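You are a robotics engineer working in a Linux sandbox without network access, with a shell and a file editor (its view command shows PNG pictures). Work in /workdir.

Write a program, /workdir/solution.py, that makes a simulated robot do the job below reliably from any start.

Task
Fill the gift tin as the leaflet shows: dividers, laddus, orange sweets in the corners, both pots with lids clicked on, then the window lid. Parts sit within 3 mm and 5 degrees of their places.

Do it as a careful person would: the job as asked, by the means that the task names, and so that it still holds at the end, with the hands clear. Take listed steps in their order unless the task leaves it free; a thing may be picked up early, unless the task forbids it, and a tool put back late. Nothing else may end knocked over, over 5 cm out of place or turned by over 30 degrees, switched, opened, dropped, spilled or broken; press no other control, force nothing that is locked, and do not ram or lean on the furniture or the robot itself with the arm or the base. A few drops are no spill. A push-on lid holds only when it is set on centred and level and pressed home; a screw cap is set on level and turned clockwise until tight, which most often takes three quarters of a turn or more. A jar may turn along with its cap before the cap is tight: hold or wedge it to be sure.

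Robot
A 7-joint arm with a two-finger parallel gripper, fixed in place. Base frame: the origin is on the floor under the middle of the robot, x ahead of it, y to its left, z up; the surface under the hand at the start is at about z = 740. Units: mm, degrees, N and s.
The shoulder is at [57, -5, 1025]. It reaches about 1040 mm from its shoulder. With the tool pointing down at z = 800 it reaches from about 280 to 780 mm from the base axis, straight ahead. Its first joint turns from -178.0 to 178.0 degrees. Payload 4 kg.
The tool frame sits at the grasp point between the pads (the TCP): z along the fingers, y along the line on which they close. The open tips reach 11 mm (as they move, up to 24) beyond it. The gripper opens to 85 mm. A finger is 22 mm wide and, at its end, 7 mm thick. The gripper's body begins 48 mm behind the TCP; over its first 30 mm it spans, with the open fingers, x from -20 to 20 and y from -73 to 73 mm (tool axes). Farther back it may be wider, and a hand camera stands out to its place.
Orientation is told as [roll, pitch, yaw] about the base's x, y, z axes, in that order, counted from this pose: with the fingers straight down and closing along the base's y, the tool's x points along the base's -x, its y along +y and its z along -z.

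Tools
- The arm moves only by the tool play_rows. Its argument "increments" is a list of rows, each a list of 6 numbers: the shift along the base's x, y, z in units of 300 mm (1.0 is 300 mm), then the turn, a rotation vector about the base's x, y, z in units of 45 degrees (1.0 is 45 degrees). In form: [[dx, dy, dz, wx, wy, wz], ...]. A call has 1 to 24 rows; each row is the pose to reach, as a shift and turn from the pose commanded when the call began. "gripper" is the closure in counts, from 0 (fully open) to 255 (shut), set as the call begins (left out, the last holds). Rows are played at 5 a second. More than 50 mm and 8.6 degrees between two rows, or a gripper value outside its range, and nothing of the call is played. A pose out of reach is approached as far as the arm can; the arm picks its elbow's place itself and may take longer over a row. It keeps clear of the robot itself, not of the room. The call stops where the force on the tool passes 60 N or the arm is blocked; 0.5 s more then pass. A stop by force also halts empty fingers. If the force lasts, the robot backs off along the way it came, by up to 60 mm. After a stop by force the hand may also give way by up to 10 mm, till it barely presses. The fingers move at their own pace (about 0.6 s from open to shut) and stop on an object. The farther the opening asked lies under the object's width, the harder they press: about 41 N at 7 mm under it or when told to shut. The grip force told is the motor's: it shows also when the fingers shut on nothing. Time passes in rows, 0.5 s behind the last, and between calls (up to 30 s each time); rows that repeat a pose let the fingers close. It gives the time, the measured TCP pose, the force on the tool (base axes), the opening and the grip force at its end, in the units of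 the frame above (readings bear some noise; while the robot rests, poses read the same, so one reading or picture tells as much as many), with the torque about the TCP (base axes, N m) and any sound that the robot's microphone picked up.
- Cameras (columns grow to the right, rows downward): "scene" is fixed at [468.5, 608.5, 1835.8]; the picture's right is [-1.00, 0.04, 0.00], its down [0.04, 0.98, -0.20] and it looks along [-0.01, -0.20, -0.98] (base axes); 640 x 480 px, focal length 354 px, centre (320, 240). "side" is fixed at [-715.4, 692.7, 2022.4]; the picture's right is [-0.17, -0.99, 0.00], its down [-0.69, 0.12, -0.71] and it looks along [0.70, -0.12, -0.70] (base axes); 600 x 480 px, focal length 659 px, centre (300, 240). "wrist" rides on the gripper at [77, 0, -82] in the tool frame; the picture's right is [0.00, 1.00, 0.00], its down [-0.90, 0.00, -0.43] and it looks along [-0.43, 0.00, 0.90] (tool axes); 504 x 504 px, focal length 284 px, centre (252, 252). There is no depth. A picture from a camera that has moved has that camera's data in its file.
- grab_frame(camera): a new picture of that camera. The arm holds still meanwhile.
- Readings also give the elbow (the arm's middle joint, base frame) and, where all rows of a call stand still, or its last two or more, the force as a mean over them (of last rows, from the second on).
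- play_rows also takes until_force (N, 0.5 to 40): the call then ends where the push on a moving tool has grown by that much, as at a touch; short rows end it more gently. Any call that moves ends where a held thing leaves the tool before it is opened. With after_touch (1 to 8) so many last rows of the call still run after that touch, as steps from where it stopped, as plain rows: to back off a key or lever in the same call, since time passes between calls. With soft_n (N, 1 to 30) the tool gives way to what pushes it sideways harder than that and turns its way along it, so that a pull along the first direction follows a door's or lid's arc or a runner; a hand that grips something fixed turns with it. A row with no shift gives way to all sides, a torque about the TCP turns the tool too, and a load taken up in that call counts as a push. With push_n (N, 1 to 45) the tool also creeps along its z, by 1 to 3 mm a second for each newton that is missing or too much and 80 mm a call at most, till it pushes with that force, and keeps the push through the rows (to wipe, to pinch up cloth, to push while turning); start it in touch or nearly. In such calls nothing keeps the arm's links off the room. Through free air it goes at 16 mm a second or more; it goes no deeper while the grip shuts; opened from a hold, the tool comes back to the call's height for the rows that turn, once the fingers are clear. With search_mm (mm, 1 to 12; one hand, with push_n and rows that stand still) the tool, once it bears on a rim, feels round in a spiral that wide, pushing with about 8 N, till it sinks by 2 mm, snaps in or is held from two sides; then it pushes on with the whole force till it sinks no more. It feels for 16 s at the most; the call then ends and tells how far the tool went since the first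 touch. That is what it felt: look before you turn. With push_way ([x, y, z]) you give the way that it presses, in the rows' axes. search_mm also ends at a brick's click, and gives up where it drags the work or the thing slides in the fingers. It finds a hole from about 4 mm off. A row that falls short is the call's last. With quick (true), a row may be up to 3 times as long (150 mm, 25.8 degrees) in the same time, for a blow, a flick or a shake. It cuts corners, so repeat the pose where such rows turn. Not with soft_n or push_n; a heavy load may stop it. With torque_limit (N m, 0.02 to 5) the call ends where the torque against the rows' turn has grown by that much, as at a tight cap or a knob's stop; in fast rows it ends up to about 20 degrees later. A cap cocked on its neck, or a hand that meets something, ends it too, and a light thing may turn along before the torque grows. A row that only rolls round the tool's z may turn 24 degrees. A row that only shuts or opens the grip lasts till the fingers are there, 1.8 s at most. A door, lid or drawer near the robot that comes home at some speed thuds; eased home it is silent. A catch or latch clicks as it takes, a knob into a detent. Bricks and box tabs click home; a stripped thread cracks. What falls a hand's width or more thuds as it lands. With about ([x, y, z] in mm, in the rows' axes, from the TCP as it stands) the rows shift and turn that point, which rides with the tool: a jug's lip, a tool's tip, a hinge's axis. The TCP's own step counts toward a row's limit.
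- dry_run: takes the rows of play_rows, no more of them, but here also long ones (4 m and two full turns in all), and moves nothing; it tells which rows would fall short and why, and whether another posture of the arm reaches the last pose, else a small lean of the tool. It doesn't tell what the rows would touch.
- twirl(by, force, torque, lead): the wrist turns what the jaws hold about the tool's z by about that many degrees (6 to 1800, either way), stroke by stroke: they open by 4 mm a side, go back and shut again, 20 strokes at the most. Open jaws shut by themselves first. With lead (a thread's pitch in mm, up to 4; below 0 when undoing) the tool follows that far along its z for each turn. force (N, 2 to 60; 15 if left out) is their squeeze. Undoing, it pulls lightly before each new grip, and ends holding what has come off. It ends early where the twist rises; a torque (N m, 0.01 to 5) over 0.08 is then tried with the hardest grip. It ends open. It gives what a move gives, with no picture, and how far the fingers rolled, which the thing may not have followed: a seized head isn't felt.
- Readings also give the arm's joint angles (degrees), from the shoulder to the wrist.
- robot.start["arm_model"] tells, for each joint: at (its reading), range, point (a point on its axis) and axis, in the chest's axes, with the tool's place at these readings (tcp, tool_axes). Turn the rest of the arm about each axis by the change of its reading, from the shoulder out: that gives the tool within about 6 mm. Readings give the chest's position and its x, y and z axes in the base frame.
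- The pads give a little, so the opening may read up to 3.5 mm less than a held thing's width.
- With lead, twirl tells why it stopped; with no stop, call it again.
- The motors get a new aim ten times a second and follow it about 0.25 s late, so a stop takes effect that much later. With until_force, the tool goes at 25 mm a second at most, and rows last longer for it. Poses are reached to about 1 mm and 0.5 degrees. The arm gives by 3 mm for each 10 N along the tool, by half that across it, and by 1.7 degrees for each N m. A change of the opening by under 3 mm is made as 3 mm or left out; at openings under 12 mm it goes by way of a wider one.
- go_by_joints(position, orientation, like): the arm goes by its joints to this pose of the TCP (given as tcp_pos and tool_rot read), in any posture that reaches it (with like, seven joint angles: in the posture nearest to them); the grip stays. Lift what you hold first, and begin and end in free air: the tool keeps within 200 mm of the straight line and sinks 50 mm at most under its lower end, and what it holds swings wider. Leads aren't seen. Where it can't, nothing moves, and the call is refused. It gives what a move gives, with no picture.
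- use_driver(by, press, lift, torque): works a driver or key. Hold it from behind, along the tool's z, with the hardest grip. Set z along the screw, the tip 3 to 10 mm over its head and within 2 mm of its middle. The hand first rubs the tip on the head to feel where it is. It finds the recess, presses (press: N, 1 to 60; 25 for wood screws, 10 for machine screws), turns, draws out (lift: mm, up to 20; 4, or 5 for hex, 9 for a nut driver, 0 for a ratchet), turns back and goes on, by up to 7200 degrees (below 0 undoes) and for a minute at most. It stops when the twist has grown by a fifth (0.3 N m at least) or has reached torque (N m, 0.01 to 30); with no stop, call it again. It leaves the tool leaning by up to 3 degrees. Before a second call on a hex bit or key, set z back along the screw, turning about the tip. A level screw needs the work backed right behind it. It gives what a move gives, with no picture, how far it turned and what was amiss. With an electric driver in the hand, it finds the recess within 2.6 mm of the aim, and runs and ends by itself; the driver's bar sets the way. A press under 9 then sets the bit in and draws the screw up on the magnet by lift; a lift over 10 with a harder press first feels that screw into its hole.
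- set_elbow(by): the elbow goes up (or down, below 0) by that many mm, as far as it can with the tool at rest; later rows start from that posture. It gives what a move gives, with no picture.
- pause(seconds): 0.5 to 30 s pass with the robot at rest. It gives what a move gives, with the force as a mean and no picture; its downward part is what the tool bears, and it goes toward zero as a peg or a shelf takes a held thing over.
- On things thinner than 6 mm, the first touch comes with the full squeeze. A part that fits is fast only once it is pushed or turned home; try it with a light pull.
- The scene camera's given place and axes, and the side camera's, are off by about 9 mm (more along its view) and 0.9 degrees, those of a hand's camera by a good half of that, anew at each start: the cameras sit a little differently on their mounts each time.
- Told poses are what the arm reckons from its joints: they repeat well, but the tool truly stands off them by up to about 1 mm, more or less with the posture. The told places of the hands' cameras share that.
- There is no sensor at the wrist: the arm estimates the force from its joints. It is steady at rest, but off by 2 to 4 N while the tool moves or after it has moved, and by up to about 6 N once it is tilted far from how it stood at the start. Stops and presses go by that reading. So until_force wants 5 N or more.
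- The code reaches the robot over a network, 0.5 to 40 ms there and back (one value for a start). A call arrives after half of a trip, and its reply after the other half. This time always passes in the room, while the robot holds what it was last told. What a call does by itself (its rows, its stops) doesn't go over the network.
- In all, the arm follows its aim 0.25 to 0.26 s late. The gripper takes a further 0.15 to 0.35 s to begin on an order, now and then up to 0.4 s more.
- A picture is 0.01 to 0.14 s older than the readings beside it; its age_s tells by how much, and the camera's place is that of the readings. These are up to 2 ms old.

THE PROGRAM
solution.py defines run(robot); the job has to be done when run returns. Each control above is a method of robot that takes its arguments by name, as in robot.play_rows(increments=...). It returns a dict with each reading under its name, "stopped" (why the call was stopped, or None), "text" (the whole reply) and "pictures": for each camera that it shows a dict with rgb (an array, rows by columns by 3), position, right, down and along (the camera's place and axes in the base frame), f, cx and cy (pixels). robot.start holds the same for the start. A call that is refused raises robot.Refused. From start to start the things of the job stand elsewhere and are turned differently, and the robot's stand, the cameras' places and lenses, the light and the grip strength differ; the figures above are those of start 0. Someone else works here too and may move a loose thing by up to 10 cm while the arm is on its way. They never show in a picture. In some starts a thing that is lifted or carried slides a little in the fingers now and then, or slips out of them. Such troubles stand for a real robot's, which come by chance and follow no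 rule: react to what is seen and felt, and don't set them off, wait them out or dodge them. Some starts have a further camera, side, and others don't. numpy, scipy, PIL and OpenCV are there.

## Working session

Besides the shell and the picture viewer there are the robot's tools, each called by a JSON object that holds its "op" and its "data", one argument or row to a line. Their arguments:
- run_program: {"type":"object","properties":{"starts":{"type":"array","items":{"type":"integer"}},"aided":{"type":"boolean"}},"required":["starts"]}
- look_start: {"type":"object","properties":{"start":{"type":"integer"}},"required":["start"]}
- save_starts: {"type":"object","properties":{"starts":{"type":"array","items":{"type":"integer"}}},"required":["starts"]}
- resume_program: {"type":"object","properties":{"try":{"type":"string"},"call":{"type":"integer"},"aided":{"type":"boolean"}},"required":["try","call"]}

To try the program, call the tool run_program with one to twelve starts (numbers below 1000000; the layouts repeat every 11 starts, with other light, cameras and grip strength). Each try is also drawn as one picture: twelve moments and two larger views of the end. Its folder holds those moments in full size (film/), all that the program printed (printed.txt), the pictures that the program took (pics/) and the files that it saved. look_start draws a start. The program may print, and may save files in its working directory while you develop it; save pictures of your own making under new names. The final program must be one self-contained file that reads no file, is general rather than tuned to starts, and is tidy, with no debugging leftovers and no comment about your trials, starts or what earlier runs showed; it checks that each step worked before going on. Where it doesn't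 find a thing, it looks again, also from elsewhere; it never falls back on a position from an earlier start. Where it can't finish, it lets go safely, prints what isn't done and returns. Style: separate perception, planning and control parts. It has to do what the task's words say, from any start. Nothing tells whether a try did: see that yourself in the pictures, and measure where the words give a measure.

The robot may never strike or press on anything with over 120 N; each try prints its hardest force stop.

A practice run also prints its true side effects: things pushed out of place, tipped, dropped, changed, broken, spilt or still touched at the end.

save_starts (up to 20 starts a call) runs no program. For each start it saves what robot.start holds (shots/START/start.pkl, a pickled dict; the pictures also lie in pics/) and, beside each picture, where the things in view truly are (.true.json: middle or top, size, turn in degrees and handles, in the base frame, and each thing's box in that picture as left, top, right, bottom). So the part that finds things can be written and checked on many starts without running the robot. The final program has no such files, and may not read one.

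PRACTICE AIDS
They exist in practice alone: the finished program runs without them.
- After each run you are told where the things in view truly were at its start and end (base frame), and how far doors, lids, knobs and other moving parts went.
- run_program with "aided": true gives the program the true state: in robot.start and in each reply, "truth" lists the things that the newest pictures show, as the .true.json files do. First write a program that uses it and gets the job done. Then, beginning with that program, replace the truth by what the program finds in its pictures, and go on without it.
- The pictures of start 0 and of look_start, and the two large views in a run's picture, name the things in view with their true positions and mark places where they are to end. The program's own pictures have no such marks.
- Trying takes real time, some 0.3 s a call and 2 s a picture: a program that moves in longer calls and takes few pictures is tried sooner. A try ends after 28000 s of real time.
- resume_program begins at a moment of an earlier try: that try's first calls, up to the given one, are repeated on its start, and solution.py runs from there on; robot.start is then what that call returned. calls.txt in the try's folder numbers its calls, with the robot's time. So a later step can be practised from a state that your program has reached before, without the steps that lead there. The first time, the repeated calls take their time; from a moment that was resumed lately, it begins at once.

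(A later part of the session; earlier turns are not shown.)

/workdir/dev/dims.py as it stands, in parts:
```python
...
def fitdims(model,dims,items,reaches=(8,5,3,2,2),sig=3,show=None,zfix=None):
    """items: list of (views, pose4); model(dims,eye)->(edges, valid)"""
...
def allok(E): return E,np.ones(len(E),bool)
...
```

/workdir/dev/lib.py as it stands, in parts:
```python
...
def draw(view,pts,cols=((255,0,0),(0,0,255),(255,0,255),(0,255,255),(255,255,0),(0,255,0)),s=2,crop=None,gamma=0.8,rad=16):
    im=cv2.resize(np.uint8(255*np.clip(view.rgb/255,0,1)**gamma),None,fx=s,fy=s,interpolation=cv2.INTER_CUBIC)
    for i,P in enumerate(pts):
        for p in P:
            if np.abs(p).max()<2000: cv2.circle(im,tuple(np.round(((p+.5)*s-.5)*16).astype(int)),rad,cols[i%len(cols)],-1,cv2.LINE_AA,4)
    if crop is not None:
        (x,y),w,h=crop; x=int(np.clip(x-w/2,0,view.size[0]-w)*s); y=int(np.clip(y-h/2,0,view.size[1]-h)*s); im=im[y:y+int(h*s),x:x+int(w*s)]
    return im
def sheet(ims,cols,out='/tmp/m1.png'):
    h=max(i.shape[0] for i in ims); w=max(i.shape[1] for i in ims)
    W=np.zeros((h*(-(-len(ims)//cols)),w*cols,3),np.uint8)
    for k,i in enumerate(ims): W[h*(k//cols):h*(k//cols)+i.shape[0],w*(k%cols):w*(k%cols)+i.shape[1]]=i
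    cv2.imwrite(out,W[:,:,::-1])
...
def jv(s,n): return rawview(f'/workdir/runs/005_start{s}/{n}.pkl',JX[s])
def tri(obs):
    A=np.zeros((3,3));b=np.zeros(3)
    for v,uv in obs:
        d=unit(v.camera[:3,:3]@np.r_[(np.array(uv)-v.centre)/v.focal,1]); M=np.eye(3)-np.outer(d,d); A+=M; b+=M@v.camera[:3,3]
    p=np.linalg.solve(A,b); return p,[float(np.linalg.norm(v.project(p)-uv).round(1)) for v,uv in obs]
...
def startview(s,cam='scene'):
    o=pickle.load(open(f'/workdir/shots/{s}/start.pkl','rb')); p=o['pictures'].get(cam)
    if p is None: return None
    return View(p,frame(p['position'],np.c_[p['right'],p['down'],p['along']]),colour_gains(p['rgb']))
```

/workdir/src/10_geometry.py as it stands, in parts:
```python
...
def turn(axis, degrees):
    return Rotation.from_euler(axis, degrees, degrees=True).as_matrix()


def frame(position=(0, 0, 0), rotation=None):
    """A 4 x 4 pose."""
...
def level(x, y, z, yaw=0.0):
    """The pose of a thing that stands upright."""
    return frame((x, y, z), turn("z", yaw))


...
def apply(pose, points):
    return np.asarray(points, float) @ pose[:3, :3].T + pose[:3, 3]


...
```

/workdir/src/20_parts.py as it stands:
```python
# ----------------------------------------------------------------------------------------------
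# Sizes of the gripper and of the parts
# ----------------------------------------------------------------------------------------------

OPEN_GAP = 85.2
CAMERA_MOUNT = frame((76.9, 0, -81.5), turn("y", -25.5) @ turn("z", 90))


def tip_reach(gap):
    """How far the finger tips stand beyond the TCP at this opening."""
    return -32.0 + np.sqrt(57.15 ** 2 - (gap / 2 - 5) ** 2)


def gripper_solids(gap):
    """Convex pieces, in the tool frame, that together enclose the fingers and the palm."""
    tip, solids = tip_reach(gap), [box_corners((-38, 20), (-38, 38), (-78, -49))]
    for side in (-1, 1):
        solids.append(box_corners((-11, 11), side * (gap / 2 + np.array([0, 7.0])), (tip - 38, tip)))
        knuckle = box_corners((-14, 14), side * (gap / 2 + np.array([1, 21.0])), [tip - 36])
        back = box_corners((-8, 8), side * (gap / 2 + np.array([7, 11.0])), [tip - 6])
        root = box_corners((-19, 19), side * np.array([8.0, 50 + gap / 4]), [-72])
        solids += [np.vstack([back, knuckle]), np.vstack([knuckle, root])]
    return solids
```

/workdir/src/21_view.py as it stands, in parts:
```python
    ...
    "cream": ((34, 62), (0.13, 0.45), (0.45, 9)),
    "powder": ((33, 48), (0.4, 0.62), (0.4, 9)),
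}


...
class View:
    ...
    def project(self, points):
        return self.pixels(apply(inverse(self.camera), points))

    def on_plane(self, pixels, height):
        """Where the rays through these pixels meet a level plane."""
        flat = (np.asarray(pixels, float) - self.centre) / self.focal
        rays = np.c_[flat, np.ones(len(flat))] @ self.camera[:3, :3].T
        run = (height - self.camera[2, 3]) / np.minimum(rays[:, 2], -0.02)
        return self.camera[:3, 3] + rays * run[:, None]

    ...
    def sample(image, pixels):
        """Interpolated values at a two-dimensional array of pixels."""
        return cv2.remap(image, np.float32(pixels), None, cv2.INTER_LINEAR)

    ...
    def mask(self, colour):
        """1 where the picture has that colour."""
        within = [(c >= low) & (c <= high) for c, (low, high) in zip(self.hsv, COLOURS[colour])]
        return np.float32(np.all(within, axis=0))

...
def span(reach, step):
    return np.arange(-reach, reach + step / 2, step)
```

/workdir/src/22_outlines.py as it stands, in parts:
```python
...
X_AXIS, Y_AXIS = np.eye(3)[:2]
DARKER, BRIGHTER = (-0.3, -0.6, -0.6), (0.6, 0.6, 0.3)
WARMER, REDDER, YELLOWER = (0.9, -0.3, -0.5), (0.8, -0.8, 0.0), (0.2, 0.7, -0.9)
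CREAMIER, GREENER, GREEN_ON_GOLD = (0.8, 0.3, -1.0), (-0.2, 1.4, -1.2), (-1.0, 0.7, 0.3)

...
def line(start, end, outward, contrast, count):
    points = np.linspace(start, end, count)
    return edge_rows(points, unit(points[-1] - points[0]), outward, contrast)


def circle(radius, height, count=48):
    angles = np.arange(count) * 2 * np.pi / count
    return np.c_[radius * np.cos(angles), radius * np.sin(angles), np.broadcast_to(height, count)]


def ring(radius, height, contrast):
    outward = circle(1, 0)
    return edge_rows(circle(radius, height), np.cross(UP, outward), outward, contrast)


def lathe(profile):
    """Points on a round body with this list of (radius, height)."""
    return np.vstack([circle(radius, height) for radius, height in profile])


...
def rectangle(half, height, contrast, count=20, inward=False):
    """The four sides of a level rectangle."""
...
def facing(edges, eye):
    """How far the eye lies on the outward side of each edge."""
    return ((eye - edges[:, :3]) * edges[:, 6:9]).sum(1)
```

View /tmp/m1.png

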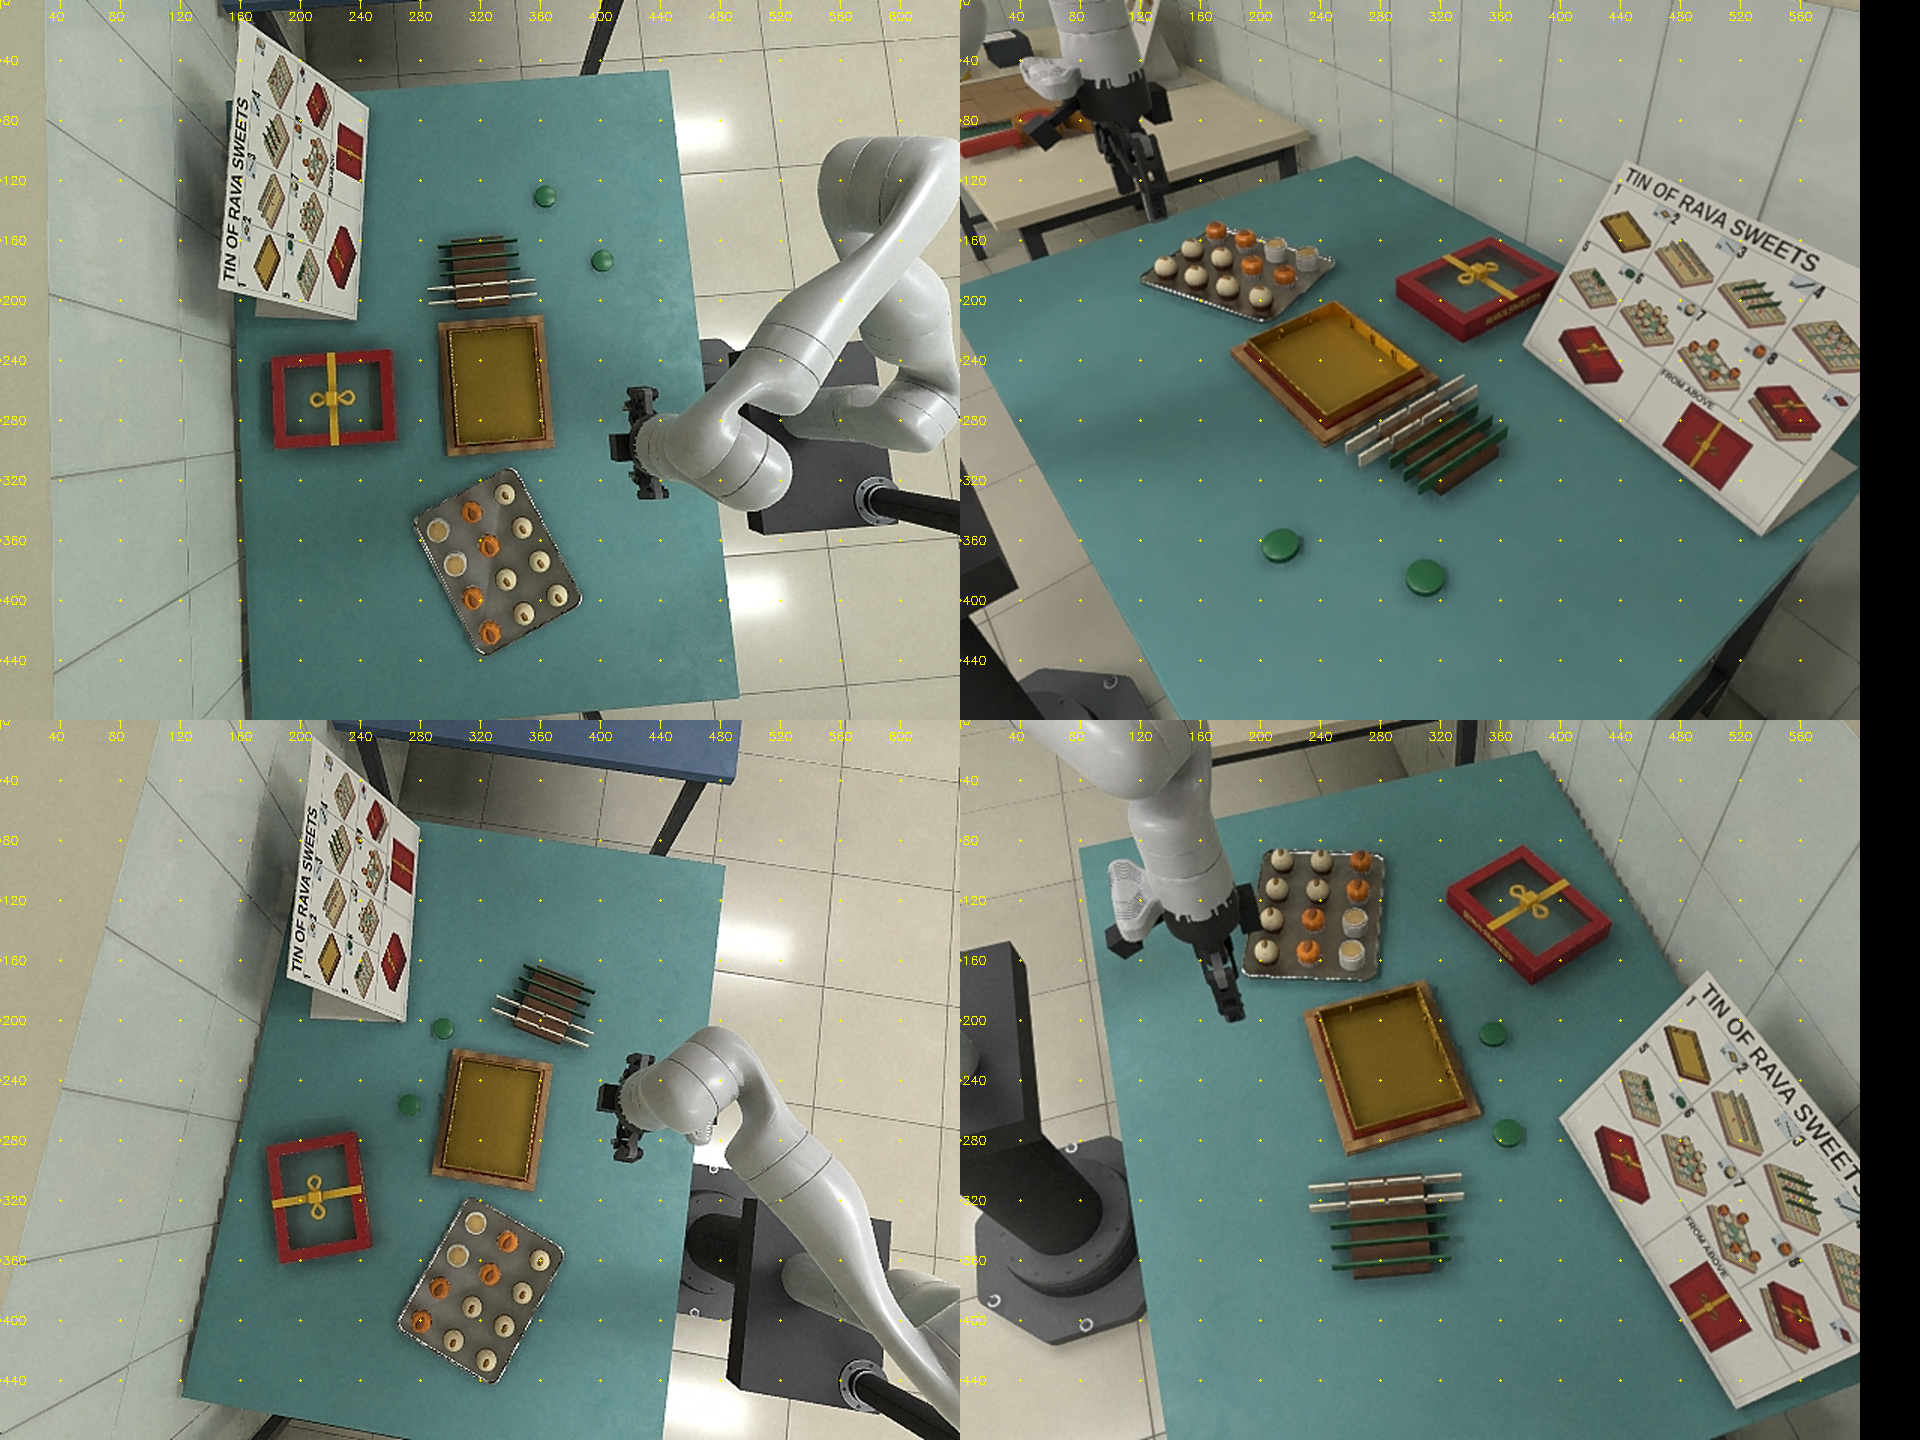

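```bash
cd /workdir; cat > /tmp/c.py <<'E'
exec(open('/workdir/dev/dims.py').read())
for s,pts in [(3,[((357,318),(1523,346)),((369,108),(1761,535)),((219,289),(1625,161))]),(7,[((405,1021-720),(1560,1118-720)),((419,824-720),(1736,1408-720)),((287,978-720),(1707,971-720))])]:
    a,b=startview(s),startview(s,'side')
    P=[]
    for p,q in pts:
        p=np.array(p)/1.5-.5; q=(np.array(q)-[960,0])/1.5-.5
        r=tri([(a,p),(b,q)]); P.append(r[0]); print(r,a.on_plane([p],740),b.on_plane([q],740))
    print(np.linalg.norm(P[1]-P[0]),np.linalg.norm((P[2]-P[0])[:2]),(P[2]-P[0])[2])
RACK=(0.9,-.6,-.5)
def rack(d,e):
    top=rectangle(d[:2],d[2],RACK); out=facing(top,e)>0; top[out,2]=0
    return allok(top)
items=[]
for s in (1,3,6,8):
    vs=[jv(s,f'rack{k}') for k in range(3) if os.path.exists(f'runs/005_start{s}/rack{k}.pkl')]; t=vs[0].truth; c=np.mean([k['centre'] for k in t[:5]],0)
    items.append((vs,[c[0],c[1],JT[s][2],t[0]['yaw']]))
d,P,ims=fitdims(rack,[50,66,18],items,(6,4,3,2),show=(1.4,340)); print(P-[p for _,p in items]); sheet(ims,4)
E
python /tmp/c.py
```

```text
(array([ 896.72, -248.34,  740.93]), [0.7, 1.0]) [[ 898.59 -249.92  740.  ]] [[ 895.53 -246.7   740.  ]]
(array([ 849.25, -662.58,  741.2 ]), [1.1, 1.9]) [[ 851.49 -665.98  740.  ]] [[ 847.24 -660.61  740.  ]]
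(array([1048.51, -262.09,  998.9 ]), [0.8, 0.8]) [[1159.54 -325.71  740.  ]] [[1571.9    70.92  740.  ]]
416.9498472998425 152.416917940689 257.9705441828917
(array([ 888.22, -366.32,  738.44]), [1.7, 2.4]) [[ 882.93 -364.24  740.  ]] [[ 892.91 -367.95  740.  ]]
(array([ 931.57, -787.11,  748.48]), [0.2, 0.3]) [[ 933.93 -792.45  740.  ]] [[ 934.45 -787.03  740.  ]]
(array([1043.52, -346.07,  990.66]), [1.6, 2.1]) [[1137.43 -412.38  740.  ]] [[1222.46 -200.5   740.  ]]
423.12994134167553 156.61406299782797 252.22026791259793
dims [50.24 65.92 18.76] med 0.15 n 759
[[ 0.22  0.61 -0.01 -0.42]
 [ 0.97 -1.87  0.25 -0.57]
 [-0.73 -0.08  0.    0.03]
 [-0.42 -0.01  0.    0.44]]
```

View /tmp/m1.png

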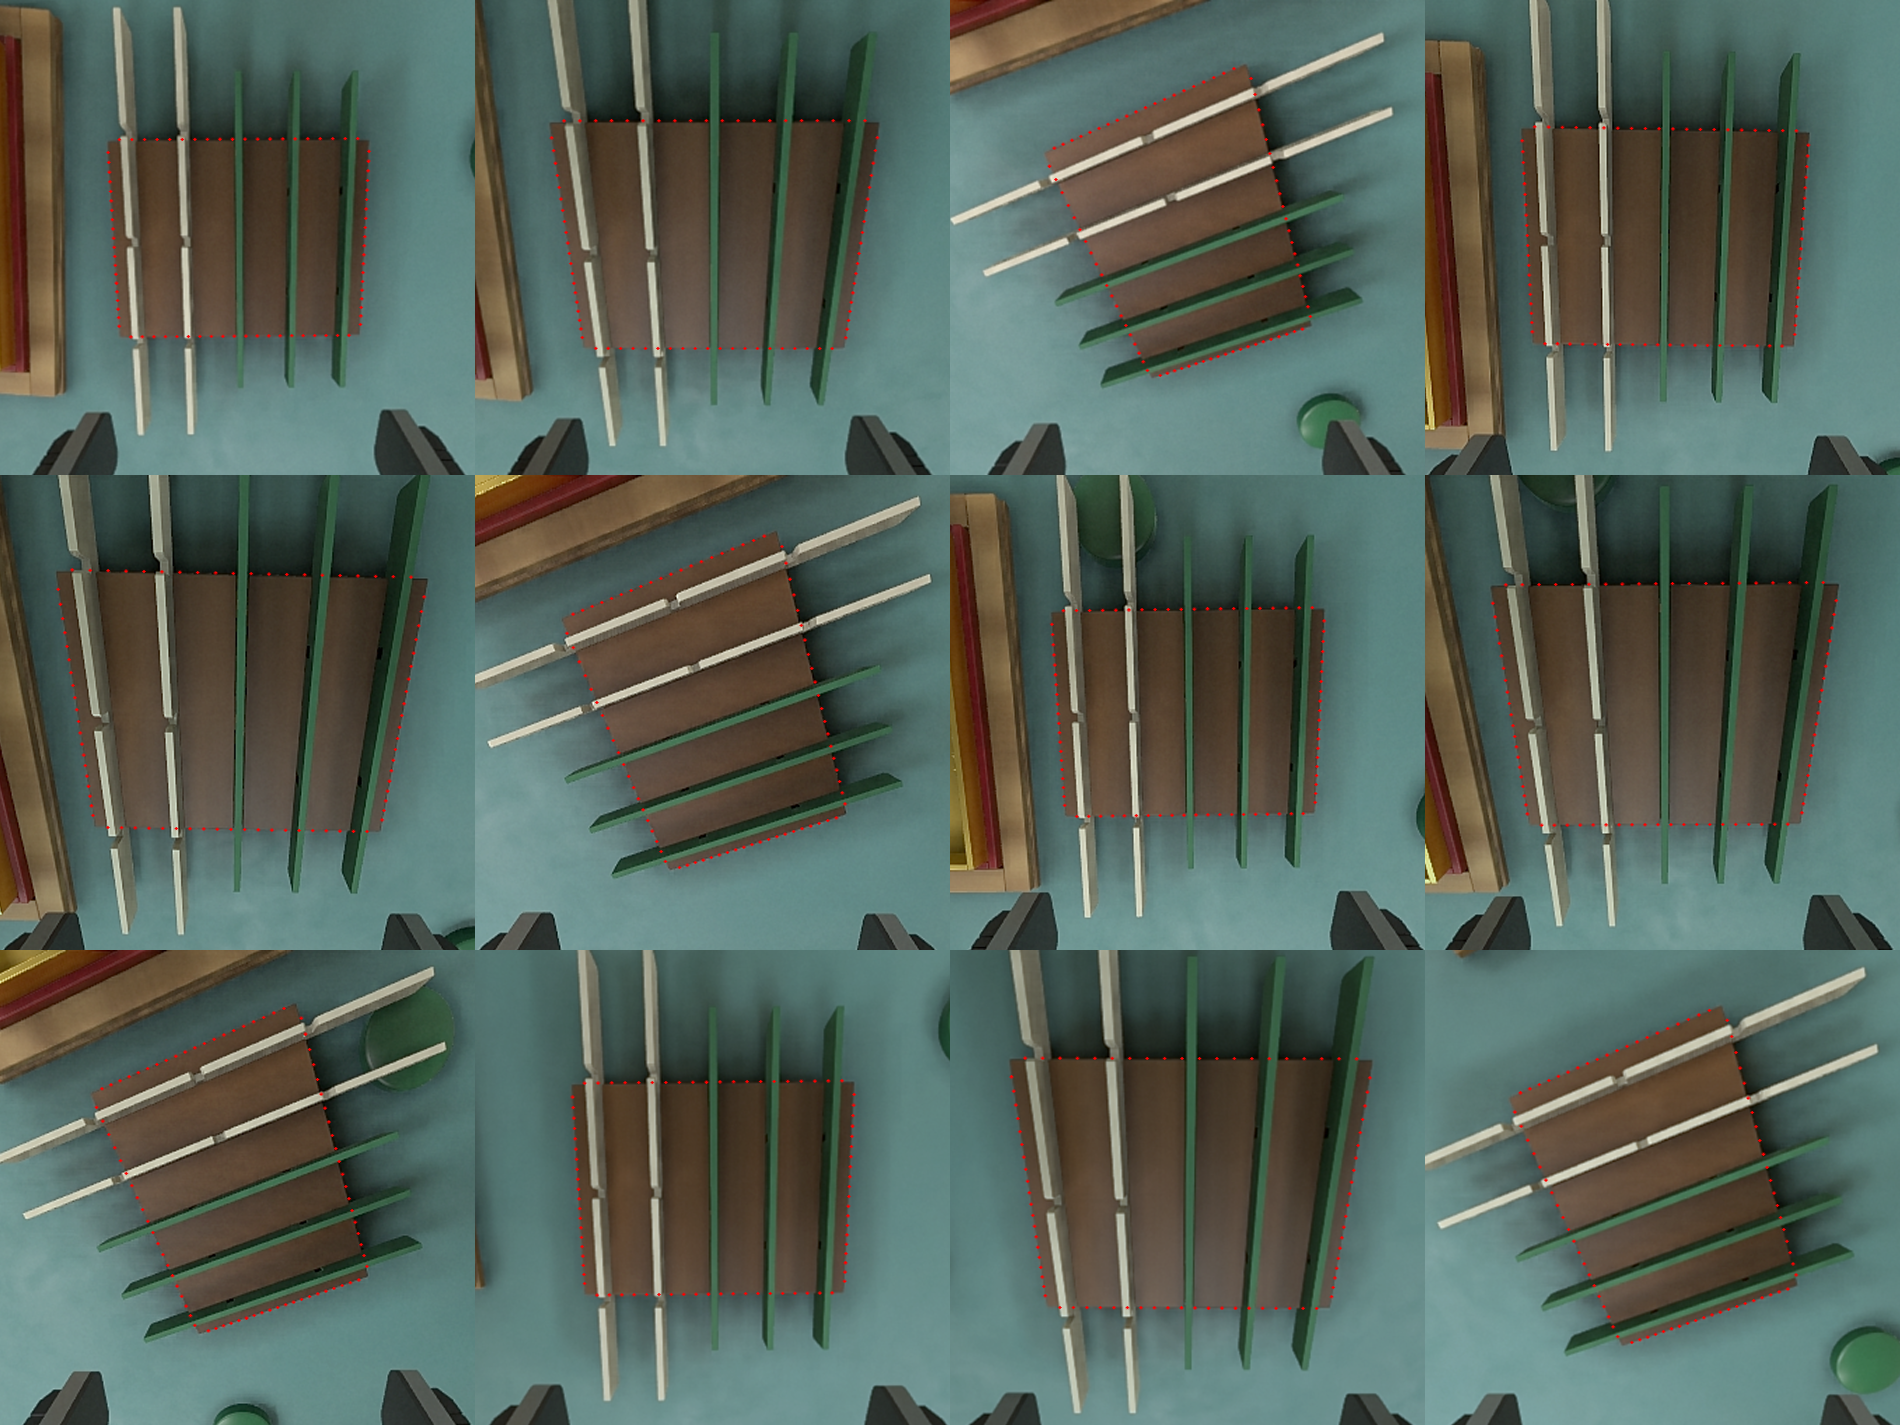

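```bash
cd /workdir; python - <<'E'
import re
s=open('src/20_parts.py').read()
s=s.replace('''    return -32.0 + np.sqrt(57.15 ** 2 - (gap / 2 - 5) ** 2)''','''    return float(np.interp(gap, (8.4, 25.1, 45.2, 65.4, OPEN_GAP), (24.2, 23.8, 21.7, 17.7, 11.2)))''')
s=s.replace('''CAMERA_MOUNT = frame((76.9, 0, -81.5), turn("y", -25.5) @ turn("z", 90))
''','''CAMERA_MOUNT = frame((76.9, 0, -81.5), turn("y", -25.5) @ turn("z", 90))

# A thing's frame stands in the middle of its foot, x along its length. Pairs are half sizes.
TABLE_HEIGHT = 740.0
TIN_INSIDE, TIN_OUTSIDE, RIM_HEIGHT, TIN_FLOOR, CELL_PITCH = (102.0, 76.55), (104.95, 79.5), 32.8, 4.0, 51.0
FRAME_HALF, FRAME_HEIGHT = (124.64, 99.15), 12.2
RACK_HALF, RACK_HEIGHT, RACK_FLOOR, RACK_SLOTS = (50.2, 65.9), 18.8, 12.0, (-54, -27, 0, 27, 54)
LID_HALF, LID_HEIGHT, WINDOW_HALF, RIBBON_HALF = (109.57, 83.98), 36.6, (88.39, 62.74), 7.17
KNOB_HALF, KNOB_TOP = (10.0, 13.0), 55.0
LEAFLET_HALF, LEAFLET_DEPTH, LEAFLET_HEIGHT = 210.0, 150.0, 257.0
DIVIDER_THICKNESS, DIVIDER_HEIGHT, TRAY_FLOOR = 3.0, 20.0, 4.0
''')
open('src/20_parts.py','w').write(s)
s=open('src/21_view.py').read()
s=s.replace('''    "powder": ((33, 48), (0.4, 0.62), (0.4, 9)),
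''','''    "powder": ((33, 48), (0.4, 0.62), (0.4, 9)),
    "white": ((-60, 300), (0, 0.14), (0.45, 9)),
''')
open('src/21_view.py','w').write(s)
s=open('src/22_outlines.py').read()
s=s.replace('''CREAMIER, GREENER, GREEN_ON_GOLD = (0.8, 0.3, -1.0), (-0.2, 1.4, -1.2), (-1.0, 0.7, 0.3)''','''CREAMIER, GREENER, PALER = (0.8, 0.3, -1.0), (-1.0, 1.3, -0.5), (0.1, 0.2, 0.7)''')
s+='''

def block(half, height, contrast, eye):
    """The silhouette of a box that stands on the table."""
    edges = rectangle(half, height, contrast)
    edges[facing(edges, eye) > 0, 2] = 0
    return edges


def gripper_outline(eye):
    """The pads and the palm of the open gripper, as the hand camera sees them."""
    edges = []
    for s in (1, -1):
        edges += [
            line((-11.59, s * 42.93, -23), (-11.59, s * 42.93, 5), -X_AXIS, DARKER, 14),
            line((-6, s * 42.93, 11.58), (7, s * 42.93, 11.58), UP, DARKER, 8),
            line((11, s * 45.43, 7.5), (11, s * 48.43, 7.5), UP, DARKER, 5),
            line((11, s * 48.98, 4), (11, s * 48.98, 8.5), s * Y_AXIS, DARKER, 3),
            line((-11, s * 44.13, -26.38), (-11, s * 45.93, -26.38), -UP, DARKER, 3),
            line((10.02, s * 9.5, -48.55), (10.02, s * 14.5, -48.55), UP, DARKER, 6),
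            line((10.02, s * 1.5, -50.26), (10.02, s * 7, -48.77), UP, DARKER, 6),
            line((10.02, s * 15.42, -49.55), (10.02, s * 15.42, -51.05), s * Y_AXIS, DARKER, 3),
        ]
    return np.vstack(edges)


TIN_INNER_RIM = rectangle(TIN_INSIDE, RIM_HEIGHT, BRIGHTER, 24, inward=True)
TIN_OUTER_RIM = rectangle(TIN_OUTSIDE, RIM_HEIGHT, YELLOWER, 24)
FRAME_TOP = rectangle(FRAME_HALF, FRAME_HEIGHT, WARMER, 24)


def tin_outline(eye):
    beyond = -facing(FRAME_TOP, eye)
    return np.vstack([TIN_INNER_RIM[facing(TIN_INNER_RIM, eye) > 15],
                      TIN_OUTER_RIM[facing(TIN_OUTER_RIM, eye) < -5],
                      FRAME_TOP[(beyond > 5) & (beyond < 0.9 * (eye[2] - FRAME_HEIGHT))]])


def rack_outline(eye):
    return block(RACK_HALF, RACK_HEIGHT, WARMER, eye)


def window_lid_outline(eye):
    ribbon = [line((s * RIBBON_HALF, t * 22, LID_HEIGHT + 1), (s * RIBBON_HALF, t * 58, LID_HEIGHT + 1),
                   s * X_AXIS, YELLOWER, 6) for s in (1, -1) for t in (1, -1)]
    return np.vstack([block(LID_HALF, LID_HEIGHT, REDDER, eye),
                      rectangle(WINDOW_HALF, LID_HEIGHT, REDDER, inward=True)] + ribbon)


def divider_outline(half, contrast, eye):
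    """The top face of a divider."""
    side, top = DIVIDER_THICKNESS / 2, DIVIDER_HEIGHT
    edges = []
    for s in (1, -1):
        edges += [line((2 - half, s * side, top), (half - 2, s * side, top), s * Y_AXIS, contrast, 40),
                  line((s * half, -0.5, top), (s * half, 0.5, top), s * X_AXIS, contrast, 4)]
    return np.vstack(edges)


def pot_outline(eye):
    """The rim of an open pot, and the powder where the rim doesn't hide its edge."""
    inner = ring(16.45, 32, CREAMIER)
    inner[facing(inner, eye) < 0, 2] = 29.5
    return np.vstack([inner, ring(18.25, 32, BRIGHTER)])


LADDU_BODY = lathe([(18.5 * np.cos(a), 18.4 + 18.5 * np.sin(a)) for a in np.radians(range(-40, 61, 10))])
ORANGE_BODY = lathe([(17.8, 12.6), (17.8, 28.1), (13, 33)])
POT_LID_BODY = lathe([(20.8, 0), (20.8, 8.56)])


@dataclass(frozen=True)
class Kind:
    """A kind of thing: how it looks, its half sizes, and the height at which it shows its colour."""

    name: str
    colour: str
    outline: object
    half: tuple
    height: float
    shows_at: float
    is_round: bool = False


TIN = Kind("tin", "gold", tin_outline, FRAME_HALF, RIM_HEIGHT, 20)
RACK = Kind("rack", "brown", rack_outline, RACK_HALF, RACK_HEIGHT, RACK_HEIGHT)
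LEAFLET = Kind("leaflet", "white", None, (LEAFLET_HALF, 0), LEAFLET_HEIGHT, 0)
WINDOW_LID = Kind("window lid", "red", window_lid_outline, LID_HALF, KNOB_TOP, LID_HEIGHT)
LONG_DIVIDER = Kind("long divider", "cream", partial(divider_outline, 101.5, PALER), (101.5, 1.5), 20, 20)
SHORT_DIVIDER = Kind("short divider", "green", partial(divider_outline, 76.0, GREENER), (76.0, 1.5), 20, 20)
POT = Kind("pot", "powder", pot_outline, (20, 20), 32, 30, True)
POT_LID = Kind("pot lid", "green", partial(silhouette, POT_LID_BODY, GREENER), (20.8, 20.8), 8.6, 6, True)
LADDU = Kind("laddu", "cream", partial(silhouette, LADDU_BODY, CREAMIER), (19, 19), 38, 20, True)
ORANGE = Kind("orange sweet", "orange", partial(silhouette, ORANGE_BODY, WARMER), (19, 19), 37, 24, True)
'''
open('src/22_outlines.py','w').write(s)
E
cat > src/23_finders.py <<'E'
# ----------------------------------------------------------------------------------------------
# Perception: rough finding. A picture's colours are laid flat on a level plane and compared with
# a pattern: a list of (colour, weight, region), with regions given in the thing's own frame.
# ----------------------------------------------------------------------------------------------

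def box(half_x, half_y, middle_y=0.0):
    return lambda x, y: (np.abs(x) <= half_x) & (np.abs(y - middle_y) <= half_y)


def disc(radius):
    return lambda x, y: np.hypot(x, y) <= radius


def between(inner, outer):
    return lambda x, y: outer(x, y) & ~inner(x, y)


def round_pattern(colour, inner, outer):
    return [(colour, 1, disc(inner)), (colour, -1, between(disc(outer), disc(outer + 6)))]


PATTERNS = {
    TIN: [("gold", 1, box(102, 77)), ("gold", -1, between(box(110, 85), box(135, 110))),
          ("table", -1, box(122, 97))],
    RACK: [("brown", 1.2, box(*RACK_HALF)), ("brown", -1.2, between(box(54, 70), box(72, 84))),
           ("table", -0.5, box(*RACK_HALF))],
    LEAFLET: [("white", 1, box(LEAFLET_HALF, 12, 12)), ("table", -0.5, box(LEAFLET_HALF, 12, 12)),
              ("white", -1, box(LEAFLET_HALF + 20, 15, -18)), ("table", 0.3, box(LEAFLET_HALF + 20, 15, -18)),
              ("table", 0.4, between(box(LEAFLET_HALF + 10, 12, 12), box(LEAFLET_HALF + 45, 12, 12))),
              ("table", -0.7, between(box(LEAFLET_HALF - 50, 8, 8), box(LEAFLET_HALF - 5, 8, 8)))],
    WINDOW_LID: [("red", 1, between(box(*WINDOW_HALF), box(*LID_HALF))), ("red", -0.5, box(80, 55)),
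                 ("red", -0.5, between(box(114, 88), box(130, 104))), ("gold", 0.3, box(6, 80))],
    POT: round_pattern("powder", 15, 18),
    POT_LID: round_pattern("green", 19, 24),
    LADDU: round_pattern("cream", 17, 21),
    ORANGE: round_pattern("orange", 17, 22),
}


def spot(kind, view, middle, reach, foot, least=0.4):
    """Rough poses, the best first, of things of this kind within reach of a place."""
    step = 1.5 if kind.is_round else 3.0
    ticks, own = span(reach, step), span(step * round((np.hypot(*kind.half) + 50) / step), step)
    x, y = np.meshgrid(middle[0] + ticks, middle[1] + ticks)
    pixels = view.project(np.dstack([x, y, np.full_like(x, foot + kind.shows_at)]))
    flat = {colour: view.sample(view.mask(colour) * view.clear, pixels) for colour, _, _ in PATTERNS[kind]}
    yaws = [0] if kind.is_round else np.arange(0, 360 if kind is LEAFLET else 180, 4)
    best, best_yaw = np.full(x.shape, -np.inf), np.zeros(x.shape)
    for yaw in yaws:
        u, v = np.moveaxis(np.dstack(np.meshgrid(own, own)) @ turn("z", yaw)[:2, :2], -1, 0)
        kernels = dict.fromkeys(flat, 0)
        for colour, weight, region in PATTERNS[kind]:
            kernels[colour] = kernels[colour] + weight * region(u, v) / region(u, v).sum()
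        score = sum(cv2.filter2D(flat[c], -1, kernels[c], borderType=cv2.BORDER_CONSTANT) for c in flat)
        best, best_yaw = np.maximum(best, score), np.where(score > best, yaw, best_yaw)
    poses = []
    while best.max() > least and len(poses) < 20:
        peak = np.unravel_index(np.argmax(best), best.shape)
        poses.append(level(x[peak], y[peak], foot, best_yaw[peak]))
        poses[-1] = (poses[-1], best[peak])
        best[np.hypot(x - x[peak], y - y[peak]) < 1.6 * kind.half[0]] = -np.inf
    return poses
E
cat > /tmp/c.py <<'E'
exec(open('/workdir/dev/lib.py').read())
import time
ims=[]
for s in range(20):
    v=startview(s); pts=[]; t0=time.time(); print(s,end=' ')
    for k in (TIN,RACK,LEAFLET,WINDOW_LID,POT,POT_LID,LADDU,ORANGE):
        r=spot(k,v,(500,100),800,740,.25)
        print(k.name[:7],np.round([q[1] for q in r[:8 if k.is_round else 2]],2),end=' ')
        P=[apply(q[0],circle(19,k.shows_at,12) if k.is_round else rectangle(np.maximum(k.half,6),k.shows_at,REDDER)[:,:3]) for q in r[:20 if k.is_round else 1] if q[1]>.4]
        pts.append(v.project(np.vstack(P+[np.zeros((0,3))])))
    print(round(time.time()-t0,1)); ims.append(draw(v,pts,s=1,rad=14))
sheet(ims[:9],3); sheet(ims[9:18],3,'/tmp/m2.png')
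E
python /tmp/c.py
```

```text
0 tin [0.98] rack [0.55] leaflet [1.38 1.27] window  [1.14 0.3 ] pot [0.83 0.81 0.54 0.5  0.39 0.37 0.33 0.33] pot lid [0.93 0.72 0.43 0.32] laddu [0.92 0.91 0.91 0.91 0.9  0.88 0.66 0.64] orange  [0.94 0.94 0.92 0.91 0.5  0.47] 6.8
1 tin [0.98] rack [0.69] leaflet [1.18 1.08] window  [1.14 0.3 ] pot [0.85 0.82 0.45 0.4  0.39 0.38 0.37 0.36] pot lid [0.95 0.9  0.33] laddu [0.91 0.89 0.89 0.86 0.83 0.82 0.56 0.56] orange  [0.97 0.97 0.96 0.96 0.39 0.36] 6.5
2 tin [0.97] rack [0.83] leaflet [1.17 1.05] window  [1.05 0.34] pot [0.85 0.83 0.44 0.43 0.38 0.3  0.28 0.27] pot lid [1.   1.   0.25] laddu [0.89 0.89 0.89 0.88 0.88 0.88 0.68 0.63] orange  [0.99 0.99 0.99 0.98 0.41 0.39] 6.4
3 tin [0.98] rack [0.69] leaflet [1.33 1.19] window  [1.14 0.3 ] pot [0.88 0.88 0.41 0.37 0.33 0.32 0.29 0.26] pot lid [0.79 0.75 0.34] laddu [0.9  0.88 0.86 0.86 0.86 0.84 0.6  0.59] orange  [0.99 0.99 0.98 0.98 0.47 0.33] 6.4
4 tin [0.98] rack [0.81] leaflet [1.46 1.17] window  [1.14 0.34] pot [0.92 0.9  0.41 0.34 0.3  0.27] pot lid [1.   0.92 0.3 ] laddu [0.88 0.87 0.87 0.87 0.87 0.87 0.65 0.58] orange  [1.   1.   1.   0.99 0.38 0.34 0.26] 7.3
5 tin [0.98] rack [0.73] leaflet [1.49 1.23] window  [1.03 0.3 ] pot [0.79 0.77 0.68 0.66 0.4  0.4  0.36 0.33] pot lid [0.99 0.99 0.26] laddu [0.92 0.92 0.92 0.92 0.91 0.9  0.62 0.61] orange  [0.99 0.99 0.98 0.98 0.48 0.47 0.37 0.31] 7.3
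6 tin [0.99] rack [0.76] leaflet [1.22 1.1 ] window  [1.17 0.3 ] pot [0.85 0.72 0.45 0.43 0.43 0.39 0.39 0.35] pot lid [0.73 0.6 ] laddu [0.9  0.88 0.88 0.87 0.87 0.85 0.76 0.57] orange  [0.94 0.71 0.62 0.43 0.37 0.3 ] 6.4
7 tin [0.99] rack [0.71] leaflet [1.18 1.13] window  [1.13 0.3 ] pot [0.9  0.87 0.46 0.43 0.36 0.34 0.27] pot lid [0.99 0.96 0.3  0.26] laddu [0.87 0.86 0.86 0.86 0.86 0.86 0.64 0.59] orange  [0.98 0.97 0.96 0.96 0.43 0.31 0.25] 6.3
8 tin [0.98] rack [0.73] leaflet [1.33 1.2 ] window  [1.1  0.43] pot [0.91 0.89 0.51 0.48 0.3  0.26] pot lid [1.   0.93 0.39 0.3 ] laddu [0.9  0.89 0.89 0.89 0.88 0.87 0.73 0.67] orange  [1.   1.   0.99 0.99 0.36 0.34 0.3 ] 6.4
9 tin [0.54] rack [0.73] leaflet [1.3  1.15] window  [1.11 0.53] pot [0.9  0.89 0.51 0.32] pot lid [0.99 0.71 0.36 0.27 0.26] laddu [0.9  0.9  0.89 0.89 0.89 0.8  0.68 0.62] orange  [1.   0.99 0.99 0.38 0.38 0.35 0.31] 6.7
10 tin [1.] rack [0.7] leaflet [1.22 1.15] window  [1.15 0.3 ] pot [0.73 0.71 0.5  0.49 0.38 0.38 0.37 0.36] pot lid [0.89 0.87] laddu [0.94 0.91 0.9  0.9  0.89 0.87 0.64 0.61] orange  [0.9  0.87 0.87 0.83 0.52 0.4  0.39] 6.6
11 tin [0.98] rack [0.75] leaflet [1.41 1.23] window  [1.11 0.35] pot [0.92 0.92 0.36 0.28 0.28 0.27 0.26] pot lid [0.99 0.89 0.32 0.27] laddu [0.87 0.87 0.86 0.86 0.86 0.86 0.59 0.58] orange  [1.   1.   0.99 0.99 0.35 0.32] 6.3
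12 tin [0.98] rack [0.78] leaflet [1.23 1.23] window  [1.09 0.3 ] pot [0.93 0.92 0.3  0.29 0.29 0.27 0.26] pot lid [0.97 0.92 0.28] laddu [0.87 0.87 0.87 0.86 0.86 0.85 0.48 0.45] orange  [1.   1.   0.99 0.99 0.38 0.32] 6.0
13 tin [0.96] rack [0.69] leaflet [1.23 1.11] window  [1.13 0.3 ] pot [0.74 0.7  0.59 0.59 0.39 0.39 0.37 0.37] pot lid [0.99 0.95 0.31] laddu [0.95 0.94 0.94 0.9  0.9  0.9  0.62 0.6 ] orange  [0.94 0.93 0.92 0.92 0.56 0.41 0.26] 6.0
14 tin [0.98] rack [0.7] leaflet [1.25 1.18] window  [1.07 0.3 ] pot [0.86 0.86 0.49 0.48 0.41 0.33 0.31 0.3 ] pot lid [0.74 0.68 0.37] laddu [0.91 0.89 0.89 0.88 0.86 0.85 0.68 0.53] orange  [0.97 0.95 0.94 0.94 0.42 0.39 0.26] 6.1
15 tin [0.96] rack [0.65] leaflet [1.46 1.16] window  [1.13 0.3 ] pot [0.87 0.86 0.51 0.51 0.41 0.38 0.37 0.34] pot lid [0.98 0.86 0.37 0.32] laddu [0.9  0.89 0.89 0.88 0.88 0.87 0.74 0.71] orange  [0.99 0.99 0.98 0.97 0.46 0.37 0.31 0.29] 6.2
16 tin [0.98] rack [0.81] leaflet [1.5  1.16] window  [1.13 0.36] pot [0.91 0.91 0.42 0.41 0.41 0.29 0.26] pot lid [1.   0.99 0.35] laddu [0.89 0.89 0.89 0.89 0.88 0.88 0.67 0.59] orange  [1.   1.   1.   1.   0.36 0.35 0.3  0.26] 6.2
17 tin [0.92] rack [0.75] leaflet [1.32 1.21] window  [1.16 0.3 ] pot [0.87 0.85 0.6  0.53 0.39 0.35 0.33 0.32] pot lid [0.85 0.6  0.32] laddu [0.91 0.91 0.9  0.84 0.79 0.78 0.62 0.61] orange  [0.94 0.93 0.91 0.89 0.46 0.41 0.28] 7.3
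18 tin [0.97] rack [0.8] leaflet [1.18 1.05] window  [1.13 0.35] pot [0.92 0.91 0.49 0.44] pot lid [0.99 0.99 0.35] laddu [0.88 0.88 0.87 0.87 0.87 0.86 0.64 0.6 ] orange  [1.   1.   0.99 0.99 0.39 0.37 0.33 0.29] 7.4
19 tin [0.97] rack [0.73 0.26] leaflet [1.2  1.16] window  [1.16 0.43] pot [0.8  0.71 0.45 0.41 0.39 0.38 0.34 0.33] pot lid [0.86 0.75] laddu [0.88 0.87 0.87 0.85 0.84 0.84 0.64 0.54] orange  [0.88 0.86 0.81 0.67 0.42 0.35 0.28] 7.3
```

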